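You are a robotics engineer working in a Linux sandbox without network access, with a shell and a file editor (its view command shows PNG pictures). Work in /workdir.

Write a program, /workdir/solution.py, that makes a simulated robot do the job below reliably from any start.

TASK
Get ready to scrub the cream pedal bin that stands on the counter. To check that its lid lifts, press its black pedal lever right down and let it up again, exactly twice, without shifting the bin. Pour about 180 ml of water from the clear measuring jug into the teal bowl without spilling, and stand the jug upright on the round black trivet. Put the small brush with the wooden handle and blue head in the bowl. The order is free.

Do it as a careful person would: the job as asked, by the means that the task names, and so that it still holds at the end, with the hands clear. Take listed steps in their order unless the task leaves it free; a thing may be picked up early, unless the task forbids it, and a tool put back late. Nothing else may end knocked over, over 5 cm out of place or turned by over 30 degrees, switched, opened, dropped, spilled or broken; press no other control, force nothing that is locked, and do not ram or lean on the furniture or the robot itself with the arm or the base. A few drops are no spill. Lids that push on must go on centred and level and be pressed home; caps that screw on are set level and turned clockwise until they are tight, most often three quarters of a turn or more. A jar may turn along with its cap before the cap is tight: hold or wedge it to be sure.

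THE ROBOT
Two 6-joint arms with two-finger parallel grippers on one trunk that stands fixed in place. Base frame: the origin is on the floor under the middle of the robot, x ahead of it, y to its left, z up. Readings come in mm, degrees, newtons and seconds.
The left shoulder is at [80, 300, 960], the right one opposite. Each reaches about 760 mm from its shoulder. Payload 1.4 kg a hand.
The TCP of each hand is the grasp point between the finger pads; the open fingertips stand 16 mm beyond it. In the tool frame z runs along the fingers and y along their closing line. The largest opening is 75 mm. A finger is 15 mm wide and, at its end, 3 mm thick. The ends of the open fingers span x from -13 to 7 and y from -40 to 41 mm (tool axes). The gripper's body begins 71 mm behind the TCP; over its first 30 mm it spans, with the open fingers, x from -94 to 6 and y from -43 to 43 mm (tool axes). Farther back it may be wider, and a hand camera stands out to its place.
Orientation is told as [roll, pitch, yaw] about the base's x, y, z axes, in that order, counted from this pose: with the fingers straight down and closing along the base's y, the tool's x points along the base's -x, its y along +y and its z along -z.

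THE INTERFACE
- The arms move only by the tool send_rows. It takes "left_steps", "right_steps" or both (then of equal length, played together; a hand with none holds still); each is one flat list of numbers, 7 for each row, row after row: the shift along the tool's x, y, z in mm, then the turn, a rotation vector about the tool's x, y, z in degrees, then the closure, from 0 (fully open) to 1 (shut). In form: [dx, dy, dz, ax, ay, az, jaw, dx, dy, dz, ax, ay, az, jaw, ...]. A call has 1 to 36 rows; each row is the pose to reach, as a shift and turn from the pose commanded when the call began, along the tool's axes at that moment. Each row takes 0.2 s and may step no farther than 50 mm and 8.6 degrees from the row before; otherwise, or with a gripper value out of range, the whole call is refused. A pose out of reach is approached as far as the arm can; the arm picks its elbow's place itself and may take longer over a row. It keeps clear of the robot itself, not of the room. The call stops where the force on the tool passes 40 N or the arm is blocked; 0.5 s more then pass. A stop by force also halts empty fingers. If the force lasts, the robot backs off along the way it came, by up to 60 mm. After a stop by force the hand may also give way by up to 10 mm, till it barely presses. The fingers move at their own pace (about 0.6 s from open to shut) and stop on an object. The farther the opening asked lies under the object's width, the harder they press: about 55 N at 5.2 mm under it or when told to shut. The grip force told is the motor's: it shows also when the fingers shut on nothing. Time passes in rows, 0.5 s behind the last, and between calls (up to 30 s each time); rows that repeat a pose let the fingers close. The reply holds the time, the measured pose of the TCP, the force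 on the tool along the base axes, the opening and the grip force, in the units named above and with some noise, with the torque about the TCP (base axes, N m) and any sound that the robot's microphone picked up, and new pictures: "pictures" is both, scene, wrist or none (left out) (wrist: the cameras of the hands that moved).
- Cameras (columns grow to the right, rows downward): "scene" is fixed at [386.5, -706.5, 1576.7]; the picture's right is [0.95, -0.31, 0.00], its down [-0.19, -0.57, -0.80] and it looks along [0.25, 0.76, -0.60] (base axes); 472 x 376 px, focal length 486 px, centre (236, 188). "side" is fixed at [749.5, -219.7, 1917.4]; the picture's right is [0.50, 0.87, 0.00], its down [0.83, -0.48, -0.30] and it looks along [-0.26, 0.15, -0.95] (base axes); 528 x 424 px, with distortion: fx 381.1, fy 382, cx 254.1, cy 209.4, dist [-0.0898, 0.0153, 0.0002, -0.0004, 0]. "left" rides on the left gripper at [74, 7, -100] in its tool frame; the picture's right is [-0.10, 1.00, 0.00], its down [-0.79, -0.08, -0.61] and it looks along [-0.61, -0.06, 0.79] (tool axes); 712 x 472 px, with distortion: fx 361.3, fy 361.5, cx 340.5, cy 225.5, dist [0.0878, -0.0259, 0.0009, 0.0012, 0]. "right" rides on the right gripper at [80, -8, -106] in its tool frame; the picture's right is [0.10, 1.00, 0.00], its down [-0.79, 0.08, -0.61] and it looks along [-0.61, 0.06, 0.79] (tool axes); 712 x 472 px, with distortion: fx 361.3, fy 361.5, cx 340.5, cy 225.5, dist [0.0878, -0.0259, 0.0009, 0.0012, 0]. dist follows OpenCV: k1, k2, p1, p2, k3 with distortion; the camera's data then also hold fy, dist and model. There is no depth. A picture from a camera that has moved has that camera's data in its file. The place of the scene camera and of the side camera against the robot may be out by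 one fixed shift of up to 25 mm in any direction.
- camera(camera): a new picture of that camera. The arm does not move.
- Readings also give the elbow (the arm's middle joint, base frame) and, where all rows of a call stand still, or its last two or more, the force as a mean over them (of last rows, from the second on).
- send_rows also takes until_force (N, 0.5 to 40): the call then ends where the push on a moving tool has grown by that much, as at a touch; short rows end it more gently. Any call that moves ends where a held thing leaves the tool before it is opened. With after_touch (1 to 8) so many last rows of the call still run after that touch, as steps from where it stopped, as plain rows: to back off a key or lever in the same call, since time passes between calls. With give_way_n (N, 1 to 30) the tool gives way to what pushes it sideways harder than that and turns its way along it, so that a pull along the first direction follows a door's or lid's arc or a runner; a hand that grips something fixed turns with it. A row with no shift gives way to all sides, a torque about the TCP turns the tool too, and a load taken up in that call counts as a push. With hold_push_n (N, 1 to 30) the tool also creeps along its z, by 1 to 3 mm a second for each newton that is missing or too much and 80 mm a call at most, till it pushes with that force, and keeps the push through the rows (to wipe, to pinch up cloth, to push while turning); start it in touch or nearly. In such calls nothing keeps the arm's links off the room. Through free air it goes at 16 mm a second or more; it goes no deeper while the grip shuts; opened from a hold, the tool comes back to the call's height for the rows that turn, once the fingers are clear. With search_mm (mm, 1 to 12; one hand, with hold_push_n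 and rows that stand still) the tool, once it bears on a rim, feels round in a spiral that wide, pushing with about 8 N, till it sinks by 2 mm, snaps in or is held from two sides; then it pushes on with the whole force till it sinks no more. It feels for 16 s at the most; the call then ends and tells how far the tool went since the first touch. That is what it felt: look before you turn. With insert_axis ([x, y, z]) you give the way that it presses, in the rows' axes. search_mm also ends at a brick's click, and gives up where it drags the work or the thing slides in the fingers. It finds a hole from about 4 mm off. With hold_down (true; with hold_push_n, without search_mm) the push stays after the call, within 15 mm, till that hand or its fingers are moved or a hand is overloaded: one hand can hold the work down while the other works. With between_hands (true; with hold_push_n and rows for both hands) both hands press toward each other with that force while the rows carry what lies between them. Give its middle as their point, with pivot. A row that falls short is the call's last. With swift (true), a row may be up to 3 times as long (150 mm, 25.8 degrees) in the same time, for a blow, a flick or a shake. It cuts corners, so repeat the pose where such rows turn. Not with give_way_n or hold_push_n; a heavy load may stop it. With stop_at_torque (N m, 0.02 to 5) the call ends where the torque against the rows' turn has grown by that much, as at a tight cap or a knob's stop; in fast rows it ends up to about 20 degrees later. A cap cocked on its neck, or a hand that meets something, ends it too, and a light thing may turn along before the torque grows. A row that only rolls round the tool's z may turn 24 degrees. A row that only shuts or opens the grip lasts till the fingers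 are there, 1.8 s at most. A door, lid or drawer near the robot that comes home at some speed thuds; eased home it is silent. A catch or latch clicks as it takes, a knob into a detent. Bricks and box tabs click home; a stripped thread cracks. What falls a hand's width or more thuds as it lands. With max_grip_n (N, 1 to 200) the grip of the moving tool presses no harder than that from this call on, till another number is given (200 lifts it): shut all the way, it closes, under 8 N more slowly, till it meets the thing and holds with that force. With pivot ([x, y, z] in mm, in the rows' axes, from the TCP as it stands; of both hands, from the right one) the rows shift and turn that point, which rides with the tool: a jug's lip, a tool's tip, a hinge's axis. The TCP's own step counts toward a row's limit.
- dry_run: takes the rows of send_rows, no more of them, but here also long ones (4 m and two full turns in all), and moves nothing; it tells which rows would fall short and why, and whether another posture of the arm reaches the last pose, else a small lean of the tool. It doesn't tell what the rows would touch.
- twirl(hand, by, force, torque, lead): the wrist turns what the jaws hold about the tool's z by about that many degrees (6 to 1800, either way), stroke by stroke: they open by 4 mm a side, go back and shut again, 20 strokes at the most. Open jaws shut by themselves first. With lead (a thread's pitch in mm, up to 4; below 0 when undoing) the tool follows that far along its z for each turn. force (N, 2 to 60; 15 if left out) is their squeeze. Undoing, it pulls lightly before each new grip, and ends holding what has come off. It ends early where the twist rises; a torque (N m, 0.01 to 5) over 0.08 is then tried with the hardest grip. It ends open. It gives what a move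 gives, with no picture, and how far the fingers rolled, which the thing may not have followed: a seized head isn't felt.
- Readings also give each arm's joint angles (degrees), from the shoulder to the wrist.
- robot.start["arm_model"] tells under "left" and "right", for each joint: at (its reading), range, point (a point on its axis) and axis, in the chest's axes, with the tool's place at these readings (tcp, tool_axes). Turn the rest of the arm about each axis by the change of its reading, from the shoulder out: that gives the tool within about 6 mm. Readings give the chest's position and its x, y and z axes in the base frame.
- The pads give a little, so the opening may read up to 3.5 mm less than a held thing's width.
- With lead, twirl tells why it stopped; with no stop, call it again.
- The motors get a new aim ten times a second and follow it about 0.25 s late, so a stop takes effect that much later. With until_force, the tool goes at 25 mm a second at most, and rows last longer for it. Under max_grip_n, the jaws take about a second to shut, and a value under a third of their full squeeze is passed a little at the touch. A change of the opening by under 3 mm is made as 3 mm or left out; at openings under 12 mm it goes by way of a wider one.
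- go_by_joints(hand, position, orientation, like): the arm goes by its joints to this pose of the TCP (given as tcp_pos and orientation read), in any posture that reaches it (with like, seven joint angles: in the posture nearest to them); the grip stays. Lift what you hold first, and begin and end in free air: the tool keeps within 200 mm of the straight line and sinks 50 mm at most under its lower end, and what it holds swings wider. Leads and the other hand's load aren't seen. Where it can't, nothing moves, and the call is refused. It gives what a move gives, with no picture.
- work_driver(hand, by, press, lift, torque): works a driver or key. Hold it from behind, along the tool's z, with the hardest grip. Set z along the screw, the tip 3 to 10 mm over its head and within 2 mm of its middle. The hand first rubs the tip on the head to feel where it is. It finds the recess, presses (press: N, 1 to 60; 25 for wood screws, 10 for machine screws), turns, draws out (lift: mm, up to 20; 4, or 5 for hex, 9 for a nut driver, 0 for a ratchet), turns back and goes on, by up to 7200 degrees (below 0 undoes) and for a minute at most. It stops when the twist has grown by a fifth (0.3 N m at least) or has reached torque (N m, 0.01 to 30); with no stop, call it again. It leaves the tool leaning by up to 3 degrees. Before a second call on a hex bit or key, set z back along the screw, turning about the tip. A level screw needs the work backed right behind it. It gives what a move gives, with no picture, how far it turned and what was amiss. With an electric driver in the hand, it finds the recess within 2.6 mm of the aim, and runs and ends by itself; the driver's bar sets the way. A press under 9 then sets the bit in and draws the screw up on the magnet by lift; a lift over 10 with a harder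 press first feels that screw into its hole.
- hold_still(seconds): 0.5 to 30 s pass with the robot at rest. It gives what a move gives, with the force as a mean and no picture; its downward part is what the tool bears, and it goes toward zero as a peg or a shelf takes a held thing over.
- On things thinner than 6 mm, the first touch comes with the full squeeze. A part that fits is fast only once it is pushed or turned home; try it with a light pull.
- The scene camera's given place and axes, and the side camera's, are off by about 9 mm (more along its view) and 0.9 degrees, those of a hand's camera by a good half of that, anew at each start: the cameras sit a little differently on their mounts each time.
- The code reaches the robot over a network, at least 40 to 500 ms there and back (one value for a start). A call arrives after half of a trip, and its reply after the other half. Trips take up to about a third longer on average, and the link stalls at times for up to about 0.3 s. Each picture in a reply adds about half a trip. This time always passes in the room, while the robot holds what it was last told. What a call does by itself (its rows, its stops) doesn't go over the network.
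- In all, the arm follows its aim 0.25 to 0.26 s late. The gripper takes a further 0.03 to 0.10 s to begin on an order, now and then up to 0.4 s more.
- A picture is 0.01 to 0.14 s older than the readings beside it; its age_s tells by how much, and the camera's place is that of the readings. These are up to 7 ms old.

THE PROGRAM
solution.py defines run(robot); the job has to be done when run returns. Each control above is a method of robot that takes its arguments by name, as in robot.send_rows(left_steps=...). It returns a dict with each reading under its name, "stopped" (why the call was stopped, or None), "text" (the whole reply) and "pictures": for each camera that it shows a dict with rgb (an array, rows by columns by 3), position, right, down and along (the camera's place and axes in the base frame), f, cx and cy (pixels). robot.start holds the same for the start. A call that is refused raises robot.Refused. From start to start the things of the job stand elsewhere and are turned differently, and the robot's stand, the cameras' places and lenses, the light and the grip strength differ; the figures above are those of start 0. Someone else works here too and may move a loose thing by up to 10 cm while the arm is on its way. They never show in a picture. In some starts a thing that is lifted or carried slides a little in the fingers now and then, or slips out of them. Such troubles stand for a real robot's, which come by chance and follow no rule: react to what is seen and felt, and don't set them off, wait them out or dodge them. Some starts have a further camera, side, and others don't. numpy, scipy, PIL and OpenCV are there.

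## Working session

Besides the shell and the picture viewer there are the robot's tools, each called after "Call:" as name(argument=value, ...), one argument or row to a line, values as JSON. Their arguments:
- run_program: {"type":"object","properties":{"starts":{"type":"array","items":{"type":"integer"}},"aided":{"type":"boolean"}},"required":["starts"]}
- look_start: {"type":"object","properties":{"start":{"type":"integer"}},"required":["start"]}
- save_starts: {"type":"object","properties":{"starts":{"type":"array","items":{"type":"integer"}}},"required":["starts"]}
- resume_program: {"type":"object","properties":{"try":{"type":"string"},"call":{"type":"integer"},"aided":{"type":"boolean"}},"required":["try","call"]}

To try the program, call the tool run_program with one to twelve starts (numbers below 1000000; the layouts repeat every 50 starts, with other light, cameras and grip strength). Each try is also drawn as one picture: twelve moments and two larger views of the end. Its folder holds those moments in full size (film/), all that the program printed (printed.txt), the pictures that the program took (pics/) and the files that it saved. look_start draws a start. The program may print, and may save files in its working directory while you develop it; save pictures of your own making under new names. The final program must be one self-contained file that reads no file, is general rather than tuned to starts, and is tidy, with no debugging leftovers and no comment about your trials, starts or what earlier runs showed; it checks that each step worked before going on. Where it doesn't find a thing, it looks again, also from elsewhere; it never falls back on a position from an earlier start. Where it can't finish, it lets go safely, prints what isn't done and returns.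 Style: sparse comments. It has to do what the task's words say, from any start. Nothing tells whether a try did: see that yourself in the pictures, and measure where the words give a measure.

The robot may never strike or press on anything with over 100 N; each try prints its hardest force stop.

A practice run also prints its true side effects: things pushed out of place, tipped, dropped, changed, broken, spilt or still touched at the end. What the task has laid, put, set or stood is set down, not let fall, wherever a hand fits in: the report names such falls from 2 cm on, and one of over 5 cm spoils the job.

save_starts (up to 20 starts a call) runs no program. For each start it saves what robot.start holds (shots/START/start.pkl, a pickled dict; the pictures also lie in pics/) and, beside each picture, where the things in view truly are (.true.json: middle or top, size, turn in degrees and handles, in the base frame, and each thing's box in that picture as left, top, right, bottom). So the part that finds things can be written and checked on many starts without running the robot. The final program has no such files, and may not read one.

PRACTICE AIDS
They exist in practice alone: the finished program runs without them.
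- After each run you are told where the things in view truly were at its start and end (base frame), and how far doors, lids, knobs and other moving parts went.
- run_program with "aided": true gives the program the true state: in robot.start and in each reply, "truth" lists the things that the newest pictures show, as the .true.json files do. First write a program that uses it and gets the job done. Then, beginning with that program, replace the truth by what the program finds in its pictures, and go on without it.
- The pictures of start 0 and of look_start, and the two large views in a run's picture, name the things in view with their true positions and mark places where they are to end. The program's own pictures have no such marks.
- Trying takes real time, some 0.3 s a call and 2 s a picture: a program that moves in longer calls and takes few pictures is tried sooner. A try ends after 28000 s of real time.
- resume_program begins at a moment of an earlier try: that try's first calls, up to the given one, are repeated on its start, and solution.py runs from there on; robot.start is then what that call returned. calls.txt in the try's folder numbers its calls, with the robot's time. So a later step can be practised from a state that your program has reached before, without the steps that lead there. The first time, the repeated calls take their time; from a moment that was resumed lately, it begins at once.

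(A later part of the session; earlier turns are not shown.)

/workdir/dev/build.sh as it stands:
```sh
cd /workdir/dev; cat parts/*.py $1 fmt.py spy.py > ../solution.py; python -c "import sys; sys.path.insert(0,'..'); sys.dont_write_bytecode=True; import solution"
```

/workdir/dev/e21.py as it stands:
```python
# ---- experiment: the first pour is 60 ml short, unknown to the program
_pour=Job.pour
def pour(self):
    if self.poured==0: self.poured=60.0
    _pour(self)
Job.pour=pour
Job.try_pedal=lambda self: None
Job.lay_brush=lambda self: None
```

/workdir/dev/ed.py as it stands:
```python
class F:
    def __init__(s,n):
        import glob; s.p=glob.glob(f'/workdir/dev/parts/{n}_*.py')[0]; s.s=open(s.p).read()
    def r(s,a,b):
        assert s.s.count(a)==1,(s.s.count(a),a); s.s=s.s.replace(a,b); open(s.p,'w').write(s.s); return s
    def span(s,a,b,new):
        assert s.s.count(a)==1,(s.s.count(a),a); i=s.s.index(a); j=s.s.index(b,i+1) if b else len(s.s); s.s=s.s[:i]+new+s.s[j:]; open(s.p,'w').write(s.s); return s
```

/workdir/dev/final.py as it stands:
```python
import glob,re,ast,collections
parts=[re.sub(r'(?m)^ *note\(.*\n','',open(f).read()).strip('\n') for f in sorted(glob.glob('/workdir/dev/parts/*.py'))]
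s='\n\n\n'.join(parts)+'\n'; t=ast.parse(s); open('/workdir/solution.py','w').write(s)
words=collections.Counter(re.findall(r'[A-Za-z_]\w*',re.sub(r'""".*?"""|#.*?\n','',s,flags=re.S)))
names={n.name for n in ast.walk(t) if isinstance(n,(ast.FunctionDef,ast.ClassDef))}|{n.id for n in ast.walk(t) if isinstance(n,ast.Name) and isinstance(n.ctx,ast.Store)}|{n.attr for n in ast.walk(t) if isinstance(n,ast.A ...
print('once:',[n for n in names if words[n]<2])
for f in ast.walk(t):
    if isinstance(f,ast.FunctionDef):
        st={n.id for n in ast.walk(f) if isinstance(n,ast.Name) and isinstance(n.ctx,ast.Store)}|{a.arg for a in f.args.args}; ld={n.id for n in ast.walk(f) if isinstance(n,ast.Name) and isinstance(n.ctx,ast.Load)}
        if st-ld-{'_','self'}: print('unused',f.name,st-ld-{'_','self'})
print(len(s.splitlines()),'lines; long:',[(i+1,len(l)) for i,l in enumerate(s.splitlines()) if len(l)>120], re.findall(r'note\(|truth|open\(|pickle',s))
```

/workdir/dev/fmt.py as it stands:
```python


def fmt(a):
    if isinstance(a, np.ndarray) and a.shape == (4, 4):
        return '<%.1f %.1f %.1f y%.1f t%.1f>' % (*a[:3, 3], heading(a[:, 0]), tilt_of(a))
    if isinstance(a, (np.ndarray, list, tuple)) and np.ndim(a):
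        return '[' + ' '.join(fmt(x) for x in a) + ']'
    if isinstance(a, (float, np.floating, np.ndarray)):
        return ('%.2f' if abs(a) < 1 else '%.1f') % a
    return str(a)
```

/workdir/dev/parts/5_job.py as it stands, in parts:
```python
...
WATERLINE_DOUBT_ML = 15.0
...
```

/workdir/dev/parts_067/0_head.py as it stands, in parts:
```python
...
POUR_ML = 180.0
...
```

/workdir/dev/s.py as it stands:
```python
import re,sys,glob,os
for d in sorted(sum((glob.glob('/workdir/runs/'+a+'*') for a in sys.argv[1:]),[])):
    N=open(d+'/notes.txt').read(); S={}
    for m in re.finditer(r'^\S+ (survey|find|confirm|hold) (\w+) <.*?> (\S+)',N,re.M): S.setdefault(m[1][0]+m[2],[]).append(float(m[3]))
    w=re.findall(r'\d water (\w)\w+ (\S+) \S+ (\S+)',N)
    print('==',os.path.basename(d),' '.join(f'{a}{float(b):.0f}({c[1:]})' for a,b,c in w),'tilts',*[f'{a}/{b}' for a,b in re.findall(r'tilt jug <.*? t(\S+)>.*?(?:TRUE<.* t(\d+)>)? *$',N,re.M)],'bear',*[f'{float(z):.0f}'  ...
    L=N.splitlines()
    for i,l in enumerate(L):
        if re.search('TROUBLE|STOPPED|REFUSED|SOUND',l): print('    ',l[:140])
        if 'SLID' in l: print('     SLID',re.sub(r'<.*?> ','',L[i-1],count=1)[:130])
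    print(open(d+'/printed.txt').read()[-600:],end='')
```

Call:
run_program(
  starts=[690,687],
  aided=true,
)

```text
start 690: the program ran to its end; ended at 383 s after 179 calls; force stops 0; side effects: none; picture: runs/067_start690/film.png
truly, at the start (base frame, mm): pedal middle [620.0, 200.0, 954.0], turned to -0.0 degrees (shut 0.0, open 6.0); measuring jug middle [780.0, -215.0, 987.0], turned -90.0 degrees; teal bowl middle [680.0, -20.0, 949.0], turned -90.0 degrees; trivet top [606.0, -277.0, 933.0], turned 89.0 degrees; pastry brush middle [600.0, -98.0, 921.0], turned 0.0 degrees; trivet middle [606.0, -277.0, 924.0], turned 89.0 degrees; front right burner knob middle [624.0, 570.0, 848.0], turned to 0.0 degrees (shut 0.0, open 190.0); mushroom gills middle [621.0, -574.0, 940.0], turned -90.0 degrees; mushroom gills middle [640.0, -571.0, 940.0], turned -90.0 degrees; mushroom gills middle [659.0, -574.0, 940.0], turned -90.0 degrees; portobello mushroom middle [640.0, -600.0, 933.0], turned -90.0 degrees; pedal bin middle [770.0, 200.0, 1087.0], turned -90.0 degrees; left pot cupboard door middle [567.0, -334.0, 518.0], turned to 0.0 degrees (shut 0.0, open 108.0); back right burner knob middle [624.0, 670.0, 848.0], turned to 0.0 degrees (shut 0.0, open 190.0)
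truly, at the end (base frame, mm): pedal middle [620.0, 200.0, 954.0], turned to -0.0 degrees (shut 0.0, open 6.0); measuring jug middle [617.0, -297.0, 1005.0], turned -82.0 degrees; teal bowl middle [680.0, -20.0, 949.0], turned -90.0 degrees; trivet top [606.0, -277.0, 933.0], turned 89.0 degrees; pastry brush middle [600.0, -98.0, 921.0], turned 0.0 degrees; mushroom gills middle [612.0, -606.0, 940.0], turned -90.0 degrees; mushroom gills middle [621.0, -574.0, 940.0], turned -90.0 degrees; trivet middle [606.0, -277.0, 924.0], turned 89.0 degrees; mushroom gills middle [616.0, -622.0, 940.0], turned -90.0 degrees; mushroom gills middle [640.0, -571.0, 940.0], turned -90.0 degrees; mushroom stem middle [640.0, -600.0, 951.0], turned -90.0 degrees; portobello mushroom middle [640.0, -600.0, 933.0], turned -90.0 degrees; mushroom gills middle [628.0, -628.0, 940.0], turned -90.0 degrees; mushroom gills middle [659.0, -574.0, 940.0], turned -90.0 degrees
truly, parts that move: pedal turns from 0 (shut) to 6 (open) degrees: -0 at the start, -0 to -0 on the way, -0 at the end; front right burner knob turns from 0 (shut) to 190 (open) degrees: 0 at the start, 0 to 0 on the way, 0 at the end; left pot cupboard door turns from 0 (shut) to 108 (open) degrees: 0 at the start, 0 to 0 on the way, 0 at the end; back right burner knob turns from 0 (shut) to 190 (open) degrees: 0 at the start, 0 to 0 on the way, 0 at the end; pedal bin lid turns from 0 (shut) to 94 (open) degrees: -0 at the start, -0 to -0 on the way, -0 at the end; top kitchen unit drawer slides from 0 (shut) to 635 (open) mm: 0 at the start, 0 to 0 on the way, 0 at the end
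About 173 ml are poured; the bowl's waterline reads 158 ml.

start 687: the program ran to its end; ended at 376 s after 155 calls; force stops 0; side effects: none; picture: runs/067_start687/film.png
truly, at the start (base frame, mm): pedal middle [520.0, 200.0, 954.0], turned to -0.0 degrees (shut 0.0, open 6.0); measuring jug middle [680.0, -278.0, 987.0], turned 77.0 degrees; teal bowl middle [580.0, -20.0, 949.0], turned -90.0 degrees; trivet top [488.0, -307.0, 933.0], turned -172.0 degrees; pastry brush middle [500.0, -98.0, 921.0], turned 0.0 degrees; trivet middle [488.0, -307.0, 924.0], turned -172.0 degrees; front right burner knob middle [524.0, 570.0, 848.0], turned to 0.0 degrees (shut 0.0, open 190.0); mushroom gills middle [521.0, -574.0, 940.0], turned -90.0 degrees; mushroom gills middle [513.0, -584.0, 940.0], turned -90.0 degrees; mushroom gills middle [540.0, -571.0, 940.0], turned -90.0 degrees; mushroom gills middle [512.0, -606.0, 940.0], turned -90.0 degrees; mushroom gills middle [559.0, -574.0, 940.0], turned -90.0 degrees; portobello mushroom middle [540.0, -600.0, 933.0], turned -90.0 degrees; mushroom stem middle [540.0, -600.0, 951.0], turned -90.0 degrees; mushroom gills middle [516.0, -622.0, 940.0], turned -90.0 degrees; pedal bin middle [670.0, 200.0, 1087.0], turned -90.0 degrees
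truly, at the end (base frame, mm): pedal middle [520.0, 200.0, 954.0], turned to -0.0 degrees (shut 0.0, open 6.0); measuring jug middle [483.0, -296.0, 1005.0], turned 140.0 degrees; teal bowl middle [580.0, -20.0, 949.0], turned -90.0 degrees; trivet top [488.0, -307.0, 933.0], turned -172.0 degrees; pastry brush middle [500.0, -98.0, 921.0], turned 0.0 degrees; trivet middle [488.0, -307.0, 924.0], turned -172.0 degrees; mushroom gills middle [513.0, -584.0, 940.0], turned -90.0 degrees; mushroom gills middle [521.0, -574.0, 940.0], turned -90.0 degrees; mushroom gills middle [512.0, -606.0, 940.0], turned -90.0 degrees; mushroom gills middle [540.0, -571.0, 940.0], turned -90.0 degrees; mushroom gills middle [516.0, -622.0, 940.0], turned -90.0 degrees; mushroom stem middle [540.0, -600.0, 951.0], turned -90.0 degrees; mushroom gills middle [559.0, -574.0, 940.0], turned -90.0 degrees; portobello mushroom middle [540.0, -600.0, 933.0], turned -90.0 degrees; mushroom gills middle [528.0, -628.0, 940.0], turned -90.0 degrees; mushroom gills middle [567.0, -584.0, 940.0], turned -90.0 degrees
truly, parts that move: pedal turns from 0 (shut) to 6 (open) degrees: -0 at the start, -0 to -0 on the way, -0 at the end; front right burner knob turns from 0 (shut) to 190 (open) degrees: 0 at the start, 0 to 0 on the way, 0 at the end; left pot cupboard door turns from 0 (shut) to 108 (open) degrees: 0 at the start, 0 to 0 on the way, 0 at the end; pedal bin lid turns from 0 (shut) to 94 (open) degrees: -0 at the start, -0 to -0 on the way, -0 at the end; top kitchen unit drawer slides from 0 (shut) to 635 (open) mm: 0 at the start, 0 to 0 on the way, 0 at the end; back right burner knob turns from 0 (shut) to 190 (open) degrees: 0 at the start, 0 to 0 on the way, 0 at the end
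About 172 ml are poured; the bowl's waterline reads 157 ml.
```

```bash
cd /workdir && python dev/s.py 067 | cut -c1-200; python dev/final.py | tail -1; cp solution.py dev/final_067.py; cp -r dev/parts dev/parts_067; diff dev/final_056.py solution.py
```

```text
== 067_start687 j257(.30) j139(.31) b124(.53) j104(.31) b156(.53) tilts 68.1/68 69.7/70 70.9/71 73.0/73 bear low: cbowl0.23 cpu 89 time 375.8 
About 172 ml are poured; the bowl's waterline reads 157 ml.
== 067_start690 j234(.29) j116(.31) b117(.46) j70(.31) b158(.48) tilts 69.6/69 71.9/72 74.1/74 76.4/76 bear low: hjug0.26 cpu 85 time 382.9 
About 173 ml are poured; the bowl's waterline reads 158 ml.
1689 lines; long: [] []
1304a1305
> WATERLINE_DOUBT_ML = 15.0
1527c1528
<         """Read the bowl's level, and pour again if it is clearly short."""
---
>         """Check the reckoned ml by the bowl's waterline, and pour again if they are clearly short."""
1533c1534,1535
<             if level > POUR_ML - 20:
---
>             self.poured = np.clip(self.poured, level - WATERLINE_DOUBT_ML, level + WATERLINE_DOUBT_ML)
>             if self.poured > POUR_ML - 19:
1535d1536
<             self.poured = level
1538c1539
<         if abs(level - POUR_ML) > 30:
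---
>         if abs(self.poured - POUR_ML) > 19:
1540c1541
<         print(f"The bowl holds about {level:.0f} ml.")
---
>         print(f"About {self.poured:.0f} ml are poured; the bowl's waterline reads {level:.0f} ml.")
```

```bash
cd /workdir/dev && python - <<'E'
from ed import F
F(5).r('''            self.poured = np.clip(self.poured, level - WATERLINE_DOUBT_ML, level + WATERLINE_DOUBT_ML)
            if self.poured > POUR_ML - 19:
''','''            if abs(level - self.poured) > WATERLINE_DOUBT_ML:
                self.poured = level
            if self.poured > POUR_ML - 20:
''')
F(5).r('''abs(self.poured - POUR_ML) > 19''','''abs(self.poured - POUR_ML) > 20''')
F(5).r('''WATERLINE_DOUBT_ML = 15.0''','''WATERLINE_DOUBT_ML = 30.0''')
E
cd /workdir; sh dev/build.sh e21.py
```

```text
(no output)
```

Call:
run_program(
  starts=[690,687],
  aided=true,
)

```text
start 690: the program ran to its end; ended at 407 s after 192 calls; force stops 0; side effects: none; picture: runs/068_start690/film.png
truly, at the start (base frame, mm): pedal middle [620.0, 200.0, 954.0], turned to -0.0 degrees (shut 0.0, open 6.0); measuring jug middle [780.0, -215.0, 987.0], turned -90.0 degrees; teal bowl middle [680.0, -20.0, 949.0], turned -90.0 degrees; trivet top [606.0, -277.0, 933.0], turned 89.0 degrees; pastry brush middle [600.0, -98.0, 921.0], turned 0.0 degrees; trivet middle [606.0, -277.0, 924.0], turned 89.0 degrees; front right burner knob middle [624.0, 570.0, 848.0], turned to 0.0 degrees (shut 0.0, open 190.0); mushroom gills middle [621.0, -574.0, 940.0], turned -90.0 degrees; mushroom gills middle [640.0, -571.0, 940.0], turned -90.0 degrees; mushroom gills middle [659.0, -574.0, 940.0], turned -90.0 degrees; portobello mushroom middle [640.0, -600.0, 933.0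], turned -90.0 degrees; pedal bin middle [770.0, 200.0, 1087.0], turned -90.0 degrees; left pot cupboard door middle [567.0, -334.0, 518.0], turned to 0.0 degrees (shut 0.0, open 108.0); back right burner knob middle [624.0, 670.0, 848.0], turned to 0.0 degrees (shut 0.0, open 190.0)
truly, at the end (base frame, mm): pedal middle [620.0, 200.0, 954.0], turned to -0.0 degrees (shut 0.0, open 6.0); measuring jug middle [614.0, -296.0, 1005.0], turned -82.0 degrees; teal bowl middle [680.0, -20.0, 949.0], turned -90.0 degrees; trivet top [606.0, -277.0, 933.0], turned 89.0 degrees; pastry brush middle [600.0, -98.0, 921.0], turned 0.0 degrees; mushroom gills middle [612.0, -606.0, 940.0], turned -90.0 degrees; mushroom gills middle [621.0, -574.0, 940.0], turned -90.0 degrees; trivet middle [606.0, -277.0, 924.0], turned 89.0 degrees; mushroom gills middle [616.0, -622.0, 940.0], turned -90.0 degrees; mushroom gills middle [640.0, -571.0, 940.0], turned -90.0 degrees; mushroom stem middle [640.0, -600.0, 951.0], turned -90.0 degrees; portobello mushroom middle [640.0, -600.0, 933.0], turned -90.0 degrees; mushroom gills middle [628.0, -628.0, 940.0], turned -90.0 degrees; mushroom gills middle [659.0, -574.0, 940.0], turned -90.0 degrees
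truly, parts that move: pedal turns from 0 (shut) to 6 (open) degrees: -0 at the start, -0 to -0 on the way, -0 at the end; front right burner knob turns from 0 (shut) to 190 (open) degrees: 0 at the start, 0 to 0 on the way, 0 at the end; left pot cupboard door turns from 0 (shut) to 108 (open) degrees: 0 at the start, 0 to 0 on the way, 0 at the end; back right burner knob turns from 0 (shut) to 190 (open) degrees: 0 at the start, 0 to 0 on the way, 0 at the end; pedal bin lid turns from 0 (shut) to 94 (open) degrees: -0 at the start, -0 to -0 on the way, -0 at the end; top kitchen unit drawer slides from 0 (shut) to 635 (open) mm: 0 at the start, 0 to 0 on the way, 0 at the end
About 181 ml are poured; the bowl's waterline reads 171 ml.

start 687: the program ran to its end; ended at 374 s after 145 calls; force stops 0; side effects: none; picture: runs/068_start687/film.png
truly, at the start (base frame, mm): pedal middle [520.0, 200.0, 954.0], turned to -0.0 degrees (shut 0.0, open 6.0); measuring jug middle [680.0, -278.0, 987.0], turned 77.0 degrees; teal bowl middle [580.0, -20.0, 949.0], turned -90.0 degrees; trivet top [488.0, -307.0, 933.0], turned -172.0 degrees; pastry brush middle [500.0, -98.0, 921.0], turned 0.0 degrees; trivet middle [488.0, -307.0, 924.0], turned -172.0 degrees; front right burner knob middle [524.0, 570.0, 848.0], turned to 0.0 degrees (shut 0.0, open 190.0); mushroom gills middle [521.0, -574.0, 940.0], turned -90.0 degrees; mushroom gills middle [513.0, -584.0, 940.0], turned -90.0 degrees; mushroom gills middle [540.0, -571.0, 940.0], turned -90.0 degrees; mushroom gills middle [512.0, -606.0, 940.0], turned -90.0 degrees; mushroom gills middle [559.0, -574.0, 940.0], turned -90.0 degrees; portobello mushroom middle [540.0, -600.0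, 933.0], turned -90.0 degrees; mushroom stem middle [540.0, -600.0, 951.0], turned -90.0 degrees; mushroom gills middle [516.0, -622.0, 940.0], turned -90.0 degrees; pedal bin middle [670.0, 200.0, 1087.0], turned -90.0 degrees
truly, at the end (base frame, mm): pedal middle [520.0, 200.0, 954.0], turned to -0.0 degrees (shut 0.0, open 6.0); measuring jug middle [483.0, -298.0, 1005.0], turned 142.0 degrees; teal bowl middle [580.0, -20.0, 949.0], turned -90.0 degrees; trivet top [488.0, -307.0, 933.0], turned -172.0 degrees; pastry brush middle [500.0, -98.0, 921.0], turned 0.0 degrees; trivet middle [488.0, -307.0, 924.0], turned -172.0 degrees; mushroom gills middle [513.0, -584.0, 940.0], turned -90.0 degrees; mushroom gills middle [521.0, -574.0, 940.0], turned -90.0 degrees; mushroom gills middle [512.0, -606.0, 940.0], turned -90.0 degrees; mushroom gills middle [540.0, -571.0, 940.0], turned -90.0 degrees; mushroom gills middle [516.0, -622.0, 940.0], turned -90.0 degrees; mushroom stem middle [540.0, -600.0, 951.0], turned -90.0 degrees; mushroom gills middle [559.0, -574.0, 940.0], turned -90.0 degrees; portobello mushroom middle [540.0, -600.0, 933.0], turned -90.0 degrees; mushroom gills middle [528.0, -628.0, 940.0], turned -90.0 degrees; mushroom gills middle [567.0, -584.0, 940.0], turned -90.0 degrees
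truly, parts that move: pedal turns from 0 (shut) to 6 (open) degrees: -0 at the start, -0 to -0 on the way, -0 at the end; front right burner knob turns from 0 (shut) to 190 (open) degrees: 0 at the start, 0 to 0 on the way, 0 at the end; left pot cupboard door turns from 0 (shut) to 108 (open) degrees: 0 at the start, 0 to 0 on the way, 0 at the end; pedal bin lid turns from 0 (shut) to 94 (open) degrees: -0 at the start, -0 to -0 on the way, -0 at the end; top kitchen unit drawer slides from 0 (shut) to 635 (open) mm: 0 at the start, 0 to 0 on the way, 0 at the end; back right burner knob turns from 0 (shut) to 190 (open) degrees: 0 at the start, 0 to 0 on the way, 0 at the end
About 178 ml are poured; the bowl's waterline reads 170 ml.
```

```bash
cd /workdir && python dev/s.py 068 | cut -c1-200; python dev/final.py | tail -1; cp solution.py dev/final_068.py; cp -r dev/parts dev/parts_068; diff dev/final_056.py solution.py
```

```text
== 068_start687 j257(.31) j142(.19) b124(.53) j88(.32) b170(.56) tilts 68.0/68 69.6/70 72.1/72 74.3/74 bear low: cbowl0.23 cpu 110 time 374.2 
About 178 ml are poured; the bowl's waterline reads 170 ml.
== 068_start690 j234(.29) j115(.30) b115(.46) j59(.27) b171(.48) tilts 69.5/69 71.8/71 75.5/75 78.7/78 bear low: hjug0.23 cpu 106 time 406.7 
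About 181 ml are poured; the bowl's waterline reads 171 ml.
1690 lines; long: [] []
1304a1305
> WATERLINE_DOUBT_ML = 30.0
1527c1528
<         """Read the bowl's level, and pour again if it is clearly short."""
---
>         """Check the reckoned ml by the bowl's waterline, and pour again if they are clearly short."""
1533c1534,1536
<             if level > POUR_ML - 20:
---
>             if abs(level - self.poured) > WATERLINE_DOUBT_ML:
>                 self.poured = level
>             if self.poured > POUR_ML - 20:
1535d1537
<             self.poured = level
1538c1540
<         if abs(level - POUR_ML) > 30:
---
>         if abs(self.poured - POUR_ML) > 20:
1540c1542
<         print(f"The bowl holds about {level:.0f} ml.")
---
>         print(f"About {self.poured:.0f} ml are poured; the bowl's waterline reads {level:.0f} ml.")
```

```bash
cd /workdir && cmp solution.py dev/final_068.py && echo same && wc -l solution.py && cat dev/t93.py && ls runs | tail -5
```

```text
same
1690 solution.py
import glob,cv2,numpy as np,json,filecmp
ims=[]
for d in sorted(glob.glob('runs/05[789]_start*')):
    C=[l.split() for l in open(d+'/calls.txt') if l[0].isdigit()]
    t=np.array([float(c[1]) for c in C]); n=[c[3] for c in C]; dt=np.diff(np.r_[0,t])
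    first=n.index('hold_still')
    long=[i+1 for i in range(first) if n[i]=='send_rows' and 6.6<dt[i]<8.6 and n[i-1]=='send_rows' and i<60]
    pics=sorted(glob.glob(d+'/pics/*.png')); pics=[p for p in pics if not p.split('/')[-1].startswith('000')]
    print(d[5:],'pedal down/up calls',long,'pictures',n.count('camera'),'before pour',n[:first].count('camera'),'waits',n.count('hold_still'),'same file',filecmp.cmp(d+'/solution.py','solution.py'),open(d+'/printed.txt').read().strip())
    im=cv2.imread(sorted(glob.glob(d+'/film/*'))[-1]); im=cv2.resize(im,(380,303)); cv2.putText(im,d[-2:],(5,22),0,.8,(0,255,255),2); ims.append(im)
ims+=[0*ims[0]]*2
cv2.imwrite('view/ends_final.png',np.vstack([np.hstack(ims[i:i+4]) for i in range(0,16,4)]))
066_start40
067_start687
067_start690
068_start687
068_start690
```

Call:
run_program(
  starts=[740,708,733,730,737,742],
)

```text
start 740: the program ran to its end; ended at 412 s after 193 calls; force stops 0; side effects: none; picture: runs/069_start740/film.png
truly, at the start (base frame, mm): pedal middle [620.0, 200.0, 954.0], turned to -0.0 degrees (shut 0.0, open 6.0); measuring jug middle [780.0, -215.0, 987.0], turned -90.0 degrees; teal bowl middle [680.0, -20.0, 949.0], turned -90.0 degrees; trivet top [606.0, -277.0, 933.0], turned 89.0 degrees; pastry brush middle [600.0, -98.0, 921.0], turned 0.0 degrees; trivet middle [606.0, -277.0, 924.0], turned 89.0 degrees; front right burner knob middle [624.0, 570.0, 848.0], turned to 0.0 degrees (shut 0.0, open 190.0); mushroom gills middle [621.0, -574.0, 940.0], turned -90.0 degrees; mushroom gills middle [613.0, -584.0, 940.0], turned -90.0 degrees; mushroom gills middle [640.0, -571.0, 940.0], turned -90.0 degrees; mushroom gills middle [612.0, -606.0, 940.0],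 turned -90.0 degrees; mushroom gills middle [659.0, -574.0, 940.0], turned -90.0 degrees; portobello mushroom middle [640.0, -600.0, 933.0], turned -90.0 degrees; mushroom stem middle [640.0, -600.0, 951.0], turned -90.0 degrees; mushroom gills middle [616.0, -622.0, 940.0], turned -90.0 degrees; mushroom gills middle [667.0, -584.0, 940.0], turned -90.0 degrees
truly, at the end (base frame, mm): pedal middle [620.0, 200.0, 954.0], turned to -0.0 degrees (shut 0.0, open 6.0); measuring jug middle [616.0, -302.0, 1005.0], turned -91.0 degrees; teal bowl middle [680.0, -20.0, 949.0], turned -90.0 degrees; trivet top [606.0, -277.0, 933.0], turned 89.0 degrees; pastry brush middle [631.0, -39.0, 977.0], turned 20.0 degrees; mushroom gills middle [613.0, -584.0, 940.0], turned -90.0 degrees; mushroom gills middle [612.0, -606.0, 940.0], turned -90.0 degrees; mushroom gills middle [621.0, -574.0, 940.0], turned -90.0 degrees; trivet middle [606.0, -277.0, 924.0], turned 89.0 degrees; mushroom gills middle [616.0, -622.0, 940.0], turned -90.0 degrees; mushroom gills middle [640.0, -571.0, 940.0], turned -90.0 degrees; mushroom stem middle [640.0, -600.0, 951.0], turned -90.0 degrees; portobello mushroom middle [640.0, -600.0, 933.0], turned -90.0 degrees; mushroom gills middle [628.0, -628.0, 940.0], turned -90.0 degrees; mushroom gills middle [659.0, -574.0, 940.0], turned -90.0 degrees
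truly, parts that move: pedal turns from 0 (shut) to 6 (open) degrees: -0 at the start, -0 to 6.5 on the way, -0 at the end; front right burner knob turns from 0 (shut) to 190 (open) degrees: 0 at the start, 0 to 0 on the way, 0 at the end; left pot cupboard door turns from 0 (shut) to 108 (open) degrees: 0 at the start, 0 to 0 on the way, 0 at the end; pedal bin lid turns from 0 (shut) to 94 (open) degrees: -0 at the start, -0 to -0 on the way, -0 at the end; top kitchen unit drawer slides from 0 (shut) to 635 (open) mm: 0 at the start, 0 to 0 on the way, 0 at the end; second kitchen unit drawer slides from 0 (shut) to 635 (open) mm: 0 at the start, 0 to 0 on the way, 0 at the end
About 179 ml are poured; the bowl's waterline reads 166 ml.

start 708: the program ran to its end; ended at 494 s after 189 calls; force stops 0; side effects: none; picture: runs/069_start708/film.png
truly, at the start (base frame, mm): pedal middle [470.0, 250.0, 954.0], turned to -0.0 degrees (shut 0.0, open 6.0); measuring jug middle [617.0, -169.0, 987.0], turned 89.0 degrees; teal bowl middle [530.0, 30.0, 949.0], turned -90.0 degrees; trivet top [439.0, -214.0, 933.0], turned 83.0 degrees; pastry brush middle [450.0, -48.0, 921.0], turned 0.0 degrees; trivet middle [439.0, -214.0, 924.0], turned 83.0 degrees; mushroom gills middle [463.0, -534.0, 940.0], turned -90.0 degrees; mushroom gills middle [471.0, -524.0, 940.0], turned -90.0 degrees; mushroom gills middle [462.0, -556.0, 940.0], turned -90.0 degrees; mushroom gills middle [490.0, -521.0, 940.0], turned -90.0 degrees; mushroom gills middle [509.0, -524.0, 940.0], turned -90.0 degrees; portobello mushroom middle [490.0, -550.0, 933.0], turned -90.0 degrees; mushroom stem middle [490.0, -550.0, 951.0], turned -90.0 degrees; mushroom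 gills middle [517.0, -534.0, 940.0], turned -90.0 degrees; mushroom gills middle [518.0, -556.0, 940.0], turned -90.0 degrees; mushroom gills middle [514.0, -572.0, 940.0], turned -90.0 degrees
truly, at the end (base frame, mm): pedal middle [470.0, 250.0, 954.0], turned to -0.0 degrees (shut 0.0, open 6.0); measuring jug middle [434.0, -206.0, 1005.0], turned 136.0 degrees; teal bowl middle [530.0, 30.0, 949.0], turned -90.0 degrees; trivet top [439.0, -214.0, 933.0], turned 83.0 degrees; pastry brush middle [491.0, 53.0, 977.0], turned -30.0 degrees; mushroom gills middle [463.0, -534.0, 940.0], turned -90.0 degrees; mushroom gills middle [471.0, -524.0, 940.0], turned -90.0 degrees; mushroom gills middle [462.0, -556.0, 940.0], turned -90.0 degrees; mushroom gills middle [490.0, -521.0, 940.0], turned -90.0 degrees; mushroom gills middle [466.0, -572.0, 940.0], turned -90.0 degrees; mushroom stem middle [490.0, -550.0, 951.0], turned -90.0 degrees; portobello mushroom middle [490.0, -550.0, 933.0], turned -90.0 degrees; mushroom gills middle [509.0, -524.0, 940.0], turned -90.0 degrees; mushroom gills middle [478.0, -578.0, 940.0], turned -90.0 degrees; mushroom gills middle [517.0, -534.0, 940.0], turned -90.0 degrees; mushroom gills middle [502.0, -578.0, 940.0], turned -90.0 degrees
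truly, parts that move: pedal turns from 0 (shut) to 6 (open) degrees: -0 at the start, -0 to 6.5 on the way, -0 at the end; pedal bin lid turns from 0 (shut) to 94 (open) degrees: -0 at the start, -0 to -0 on the way, -0 at the end; top kitchen unit drawer slides from 0 (shut) to 635 (open) mm: 0 at the start, 0 to 0 on the way, 0 at the end; second kitchen unit drawer slides from 0 (shut) to 635 (open) mm: 0 at the start, 0 to 0 on the way, 0 at the end
About 184 ml are poured; the bowl's waterline reads 182 ml.

start 733: the program ran to its end; ended at 534 s after 322 calls; force stops 0; side effects: none; picture: runs/069_start733/film.png
truly, at the start (base frame, mm): pedal middle [520.0, 300.0, 954.0], turned to -0.0 degrees (shut 0.0, open 6.0); measuring jug middle [696.0, -131.0, 987.0], turned 87.0 degrees; teal bowl middle [580.0, 80.0, 949.0], turned -90.0 degrees; trivet top [511.0, -261.0, 933.0], turned -1.0 degrees; pastry brush middle [500.0, 2.0, 921.0], turned 0.0 degrees; trivet middle [511.0, -261.0, 924.0], turned -1.0 degrees; mushroom gills middle [521.0, -474.0, 940.0], turned -90.0 degrees; mushroom gills middle [513.0, -484.0, 940.0], turned -90.0 degrees; mushroom gills middle [540.0, -471.0, 940.0], turned -90.0 degrees; mushroom gills middle [512.0, -506.0, 940.0], turned -90.0 degrees; mushroom gills middle [559.0, -474.0, 940.0], turned -90.0 degrees; mushroom gills middle [516.0, -522.0, 940.0], turned -90.0 degrees; portobello mushroom middle [540.0, -500.0, 933.0], turned -90.0 degrees; mushroom stem middle [540.0, -500.0, 951.0], turned -90.0 degrees; mushroom gills middle [567.0, -484.0, 940.0], turned -90.0 degrees; mushroom gills middle [528.0, -528.0, 940.0], turned -90.0 degrees
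truly, at the end (base frame, mm): pedal middle [520.0, 300.0, 954.0], turned to -0.0 degrees (shut 0.0, open 6.0); measuring jug middle [503.0, -253.0, 1005.0], turned 138.0 degrees; teal bowl middle [580.0, 80.0, 949.0], turned -90.0 degrees; trivet top [511.0, -261.0, 933.0], turned -1.0 degrees; pastry brush middle [537.0, 96.0, 977.0], turned -19.0 degrees; mushroom gills middle [513.0, -484.0, 940.0], turned -90.0 degrees; mushroom gills middle [512.0, -506.0, 940.0], turned -90.0 degrees; mushroom gills middle [521.0, -474.0, 940.0], turned -90.0 degrees; mushroom gills middle [516.0, -522.0, 940.0], turned -90.0 degrees; mushroom stem middle [540.0, -500.0, 951.0], turned -90.0 degrees; mushroom gills middle [540.0, -471.0, 940.0], turned -90.0 degrees; mushroom gills middle [528.0, -528.0, 940.0], turned -90.0 degrees; portobello mushroom middle [540.0, -500.0, 933.0], turned -90.0 degrees; mushroom gills middle [559.0, -474.0, 940.0], turned -90.0 degrees; mushroom gills middle [552.0, -528.0, 940.0], turned -90.0 degrees; mushroom gills middle [567.0, -484.0, 940.0], turned -90.0 degrees
truly, parts that move: pedal turns from 0 (shut) to 6 (open) degrees: -0 at the start, -0 to 6.5 on the way, -0 at the end; pedal bin lid turns from 0 (shut) to 94 (open) degrees: -0 at the start, -0 to -0 on the way, -0 at the end; top kitchen unit drawer slides from 0 (shut) to 635 (open) mm: 0 at the start, 0 to 0 on the way, 0 at the end; front right burner knob turns from 0 (shut) to 190 (open) degrees: 0 at the start, 0 to 0 on the way, 0 at the end
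About 180 ml are poured; the bowl's waterline reads 182 ml.

start 730: the program ran to its end; ended at 380 s after 181 calls; force stops 0; side effects: none; picture: runs/069_start730/film.png
truly, at the start (base frame, mm): pedal middle [620.0, 200.0, 954.0], turned to -0.0 degrees (shut 0.0, open 6.0); measuring jug middle [780.0, -215.0, 987.0], turned -90.0 degrees; teal bowl middle [680.0, -20.0, 949.0], turned -90.0 degrees; trivet top [599.0, -243.0, 933.0], turned 88.0 degrees; pastry brush middle [600.0, -98.0, 921.0], turned 0.0 degrees; trivet middle [599.0, -243.0, 924.0], turned 88.0 degrees; front right burner knob middle [624.0, 570.0, 848.0], turned to 0.0 degrees (shut 0.0, open 190.0); mushroom gills middle [621.0, -574.0, 940.0], turned -90.0 degrees; mushroom gills middle [613.0, -584.0, 940.0], turned -90.0 degrees; mushroom gills middle [640.0, -571.0, 940.0], turned -90.0 degrees; mushroom gills middle [612.0, -606.0, 940.0], turned -90.0 degrees; mushroom gills middle [659.0, -574.0, 940.0], turned -90.0 degrees; portobello mushroom middle [640.0, -600.0, 933.0], turned -90.0 degrees; mushroom stem middle [640.0, -600.0, 951.0], turned -90.0 degrees; mushroom gills middle [616.0, -622.0, 940.0], turned -90.0 degrees; mushroom gills middle [667.0, -584.0, 940.0], turned -90.0 degrees
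truly, at the end (base frame, mm): pedal middle [620.0, 200.0, 954.0], turned to -0.0 degrees (shut 0.0, open 6.0); measuring jug middle [607.0, -260.0, 1005.0], turned -81.0 degrees; teal bowl middle [680.0, -20.0, 949.0], turned -90.0 degrees; trivet top [599.0, -243.0, 933.0], turned 88.0 degrees; pastry brush middle [639.0, -34.0, 978.0], turned 21.0 degrees; mushroom gills middle [613.0, -584.0, 940.0], turned -90.0 degrees; mushroom gills middle [612.0, -606.0, 940.0], turned -90.0 degrees; mushroom gills middle [621.0, -574.0, 940.0], turned -90.0 degrees; mushroom gills middle [616.0, -622.0, 940.0], turned -90.0 degrees; mushroom gills middle [640.0, -571.0, 940.0], turned -90.0 degrees; trivet middle [599.0, -243.0, 924.0], turned 88.0 degrees; mushroom stem middle [640.0, -600.0, 951.0], turned -90.0 degrees; portobello mushroom middle [640.0, -600.0, 933.0], turned -90.0 degrees; mushroom gills middle [628.0, -628.0, 940.0], turned -90.0 degrees; mushroom gills middle [659.0, -574.0, 940.0], turned -90.0 degrees
truly, parts that move: pedal turns from 0 (shut) to 6 (open) degrees: -0 at the start, -0 to 6.5 on the way, -0 at the end; front right burner knob turns from 0 (shut) to 190 (open) degrees: 0 at the start, 0 to 0 on the way, 0 at the end; left pot cupboard door turns from 0 (shut) to 108 (open) degrees: 0 at the start, 0 to 0 on the way, 0 at the end; pedal bin lid turns from 0 (shut) to 94 (open) degrees: -0 at the start, -0 to -0 on the way, -0 at the end; top kitchen unit drawer slides from 0 (shut) to 635 (open) mm: 0 at the start, 0 to 0 on the way, 0 at the end; second kitchen unit drawer slides from 0 (shut) to 635 (open) mm: 0 at the start, 0 to 0 on the way, 0 at the end
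About 180 ml are poured; the bowl's waterline reads 178 ml.

start 737: the program ran to its end; ended at 370 s after 153 calls; force stops 0; side effects: none; picture: runs/069_start737/film.png
truly, at the start (base frame, mm): pedal middle [520.0, 200.0, 954.0], turned to -0.0 degrees (shut 0.0, open 6.0); measuring jug middle [680.0, -278.0, 987.0], turned 77.0 degrees; teal bowl middle [580.0, -20.0, 949.0], turned -90.0 degrees; trivet top [488.0, -307.0, 933.0], turned -172.0 degrees; pastry brush middle [500.0, -98.0, 921.0], turned 0.0 degrees; trivet middle [488.0, -307.0, 924.0], turned -172.0 degrees; front right burner knob middle [524.0, 570.0, 848.0], turned to 0.0 degrees (shut 0.0, open 190.0); mushroom gills middle [521.0, -574.0, 940.0], turned -90.0 degrees; mushroom gills middle [513.0, -584.0, 940.0], turned -90.0 degrees; mushroom gills middle [540.0, -571.0, 940.0], turned -90.0 degrees; mushroom gills middle [512.0, -606.0, 940.0], turned -90.0 degrees; mushroom gills middle [559.0, -574.0, 940.0], turned -90.0 degrees; portobello mushroom middle [540.0, -600.0, 933.0], turned -90.0 degrees; mushroom stem middle [540.0, -600.0, 951.0], turned -90.0 degrees; mushroom gills middle [516.0, -622.0, 940.0], turned -90.0 degrees; pedal bin middle [670.0, 200.0, 1087.0], turned -90.0 degrees
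truly, at the end (base frame, mm): pedal middle [520.0, 200.0, 954.0], turned to -0.0 degrees (shut 0.0, open 6.0); measuring jug middle [479.0, -301.0, 1005.0], turned 140.0 degrees; teal bowl middle [580.0, -20.0, 949.0], turned -90.0 degrees; trivet top [488.0, -307.0, 933.0], turned -172.0 degrees; pastry brush middle [540.0, 3.0, 976.0], turned -30.0 degrees; trivet middle [488.0, -307.0, 924.0], turned -172.0 degrees; mushroom gills middle [513.0, -584.0, 940.0], turned -90.0 degrees; mushroom gills middle [521.0, -574.0, 940.0], turned -90.0 degrees; mushroom gills middle [512.0, -606.0, 940.0], turned -90.0 degrees; mushroom gills middle [540.0, -571.0, 940.0], turned -90.0 degrees; mushroom gills middle [516.0, -622.0, 940.0], turned -90.0 degrees; mushroom stem middle [540.0, -600.0, 951.0], turned -90.0 degrees; mushroom gills middle [559.0, -574.0, 940.0], turned -90.0 degrees; portobello mushroom middle [540.0, -600.0, 933.0], turned -90.0 degrees; mushroom gills middle [528.0, -628.0, 940.0], turned -90.0 degrees; mushroom gills middle [567.0, -584.0, 940.0], turned -90.0 degrees
truly, parts that move: pedal turns from 0 (shut) to 6 (open) degrees: -0 at the start, -0 to 6.5 on the way, -0 at the end; front right burner knob turns from 0 (shut) to 190 (open) degrees: 0 at the start, 0 to 0 on the way, 0 at the end; left pot cupboard door turns from 0 (shut) to 108 (open) degrees: 0 at the start, 0 to 0 on the way, 0 at the end; pedal bin lid turns from 0 (shut) to 94 (open) degrees: -0 at the start, -0 to -0 on the way, -0 at the end; top kitchen unit drawer slides from 0 (shut) to 635 (open) mm: 0 at the start, 0 to 0 on the way, 0 at the end; second kitchen unit drawer slides from 0 (shut) to 635 (open) mm: 0 at the start, 0 to 0 on the way, 0 at the end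; back right burner knob turns from 0 (shut) to 190 (open) degrees: 0 at the start, 0 to 0 on the way, 0 at the end
About 179 ml are poured; the bowl's waterline reads 175 ml.

start 742: the program ran to its end; ended at 552 s after 301 calls; force stops 0; side effects: none; picture: runs/069_start742/film.png
truly, at the start (base frame, mm): pedal middle [570.0, 250.0, 954.0], turned to -0.0 degrees (shut 0.0, open 6.0); measuring jug middle [730.0, -165.0, 987.0], turned -90.0 degrees; teal bowl middle [630.0, 30.0, 949.0], turned -90.0 degrees; trivet top [535.0, -296.0, 933.0], turned -7.0 degrees; pastry brush middle [539.0, -127.0, 921.0], turned 158.0 degrees; trivet middle [535.0, -296.0, 924.0], turned -7.0 degrees; pedal bin middle [720.0, 250.0, 1087.0], turned -90.0 degrees; mushroom gills middle [571.0, -524.0, 940.0], turned -90.0 degrees; mushroom gills middle [563.0, -534.0, 940.0], turned -90.0 degrees; mushroom gills middle [590.0, -521.0, 940.0], turned -90.0 degrees; mushroom gills middle [562.0, -556.0, 940.0], turned -90.0 degrees; front right burner knob middle [574.0, 620.0, 848.0], turned to 0.0 degrees (shut 0.0, open 190.0); mushroom gills middle [609.0, -524.0, 940.0], turned -90.0 degrees; mushroom gills middle [566.0, -572.0, 940.0], turned -90.0 degrees; portobello mushroom middle [590.0, -550.0, 933.0], turned -90.0 degrees; mushroom stem middle [590.0, -550.0, 951.0], turned -90.0 degrees
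truly, at the end (base frame, mm): pedal middle [570.0, 250.0, 954.0], turned to -0.0 degrees (shut 0.0, open 6.0); measuring jug middle [548.0, -312.0, 1005.0], turned -73.0 degrees; teal bowl middle [630.0, 30.0, 949.0], turned -90.0 degrees; trivet top [535.0, -296.0, 933.0], turned -7.0 degrees; pastry brush middle [535.0, -135.0, 921.0], turned 160.0 degrees; mushroom gills middle [563.0, -534.0, 940.0], turned -90.0 degrees; mushroom gills middle [562.0, -556.0, 940.0], turned -90.0 degrees; trivet middle [535.0, -296.0, 924.0], turned -7.0 degrees; mushroom gills middle [571.0, -524.0, 940.0], turned -90.0 degrees; mushroom gills middle [566.0, -572.0, 940.0], turned -90.0 degrees; mushroom gills middle [590.0, -521.0, 940.0], turned -90.0 degrees; mushroom stem middle [590.0, -550.0, 951.0], turned -90.0 degrees; mushroom gills middle [578.0, -578.0, 940.0], turned -90.0 degrees; portobello mushroom middle [590.0, -550.0, 933.0], turned -90.0 degrees; mushroom gills middle [609.0, -524.0, 940.0], turned -90.0 degrees; mushroom gills middle [602.0, -578.0, 940.0], turned -90.0 degrees
truly, parts that move: pedal turns from 0 (shut) to 6 (open) degrees: -0 at the start, -0 to 6.5 on the way, -0 at the end; front right burner knob turns from 0 (shut) to 190 (open) degrees: 0 at the start, 0 to 0 on the way, 0 at the end; pedal bin lid turns from 0 (shut) to 94 (open) degrees: -0 at the start, -0 to -0 on the way, -0 at the end; top kitchen unit drawer slides from 0 (shut) to 635 (open) mm: 0 at the start, 0 to 0 on the way, 0 at the end; second kitchen unit drawer slides from 0 (shut) to 635 (open) mm: 0 at the start, 0 to 0 on the way, 0 at the end
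About 176 ml are poured; the bowl's waterline reads 174 ml.
Not done: putting the brush in the bowl (the brush is no longer where it was)
```

```bash
cd /workdir && cat dev/t94.py && ls dev/parts && wc -l dev/parts/* && grep -n "no longer where" solution.py
```

```text
import glob,cv2,numpy as np,sys
def sheet(d,skip,name):
    P=[p for p in sorted(glob.glob(d+'/pics/*.png')) if not p.split('/')[-1].startswith('000')]
    print(d,len(P)); ims=[]
    for p in P[skip:]:
        im=cv2.resize(cv2.imread(p)[::-1,::-1],(267,177),interpolation=cv2.INTER_AREA); im=(255*(im/255)**.8).astype(np.uint8); cv2.putText(im,p.split('/')[-1][:-4],(3,14),0,.5,(0,255,255),1); ims.append(im)
    ims+=[0*ims[0]]*(-len(ims)%6)
    cv2.imwrite(f'view/{name}.png',np.vstack([np.hstack(ims[i:i+6]) for i in range(0,len(ims),6)]))
    C=[l.split() for l in open(d+'/calls.txt') if l[0].isdigit()]
    print(' '.join(f"{c[0]}{c[3][0]}@{float(c[1]):.0f}" for c in C if c[3] in('camera','hold_still') and float(c[1])>200))
    print(''.join(c[3][0] for c in C))
sheet('runs/057_start40',22,'s40'); sheet('runs/059_start49',26,'s49'); sheet('runs/057_start39',26,'s39')
0_head.py
1_view.py
2_shapes.py
3_arm.py
4_scene.py
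5_job.py
  209 dev/parts/0_head.py
  215 dev/parts/1_view.py
  388 dev/parts/2_shapes.py
  248 dev/parts/3_arm.py
  251 dev/parts/4_scene.py
  407 dev/parts/5_job.py
 1718 total
1299:        raise Trouble(f"the {thing.name} is no longer where it was")
1565:            raise Trouble("the trivet is no longer where it was")
```

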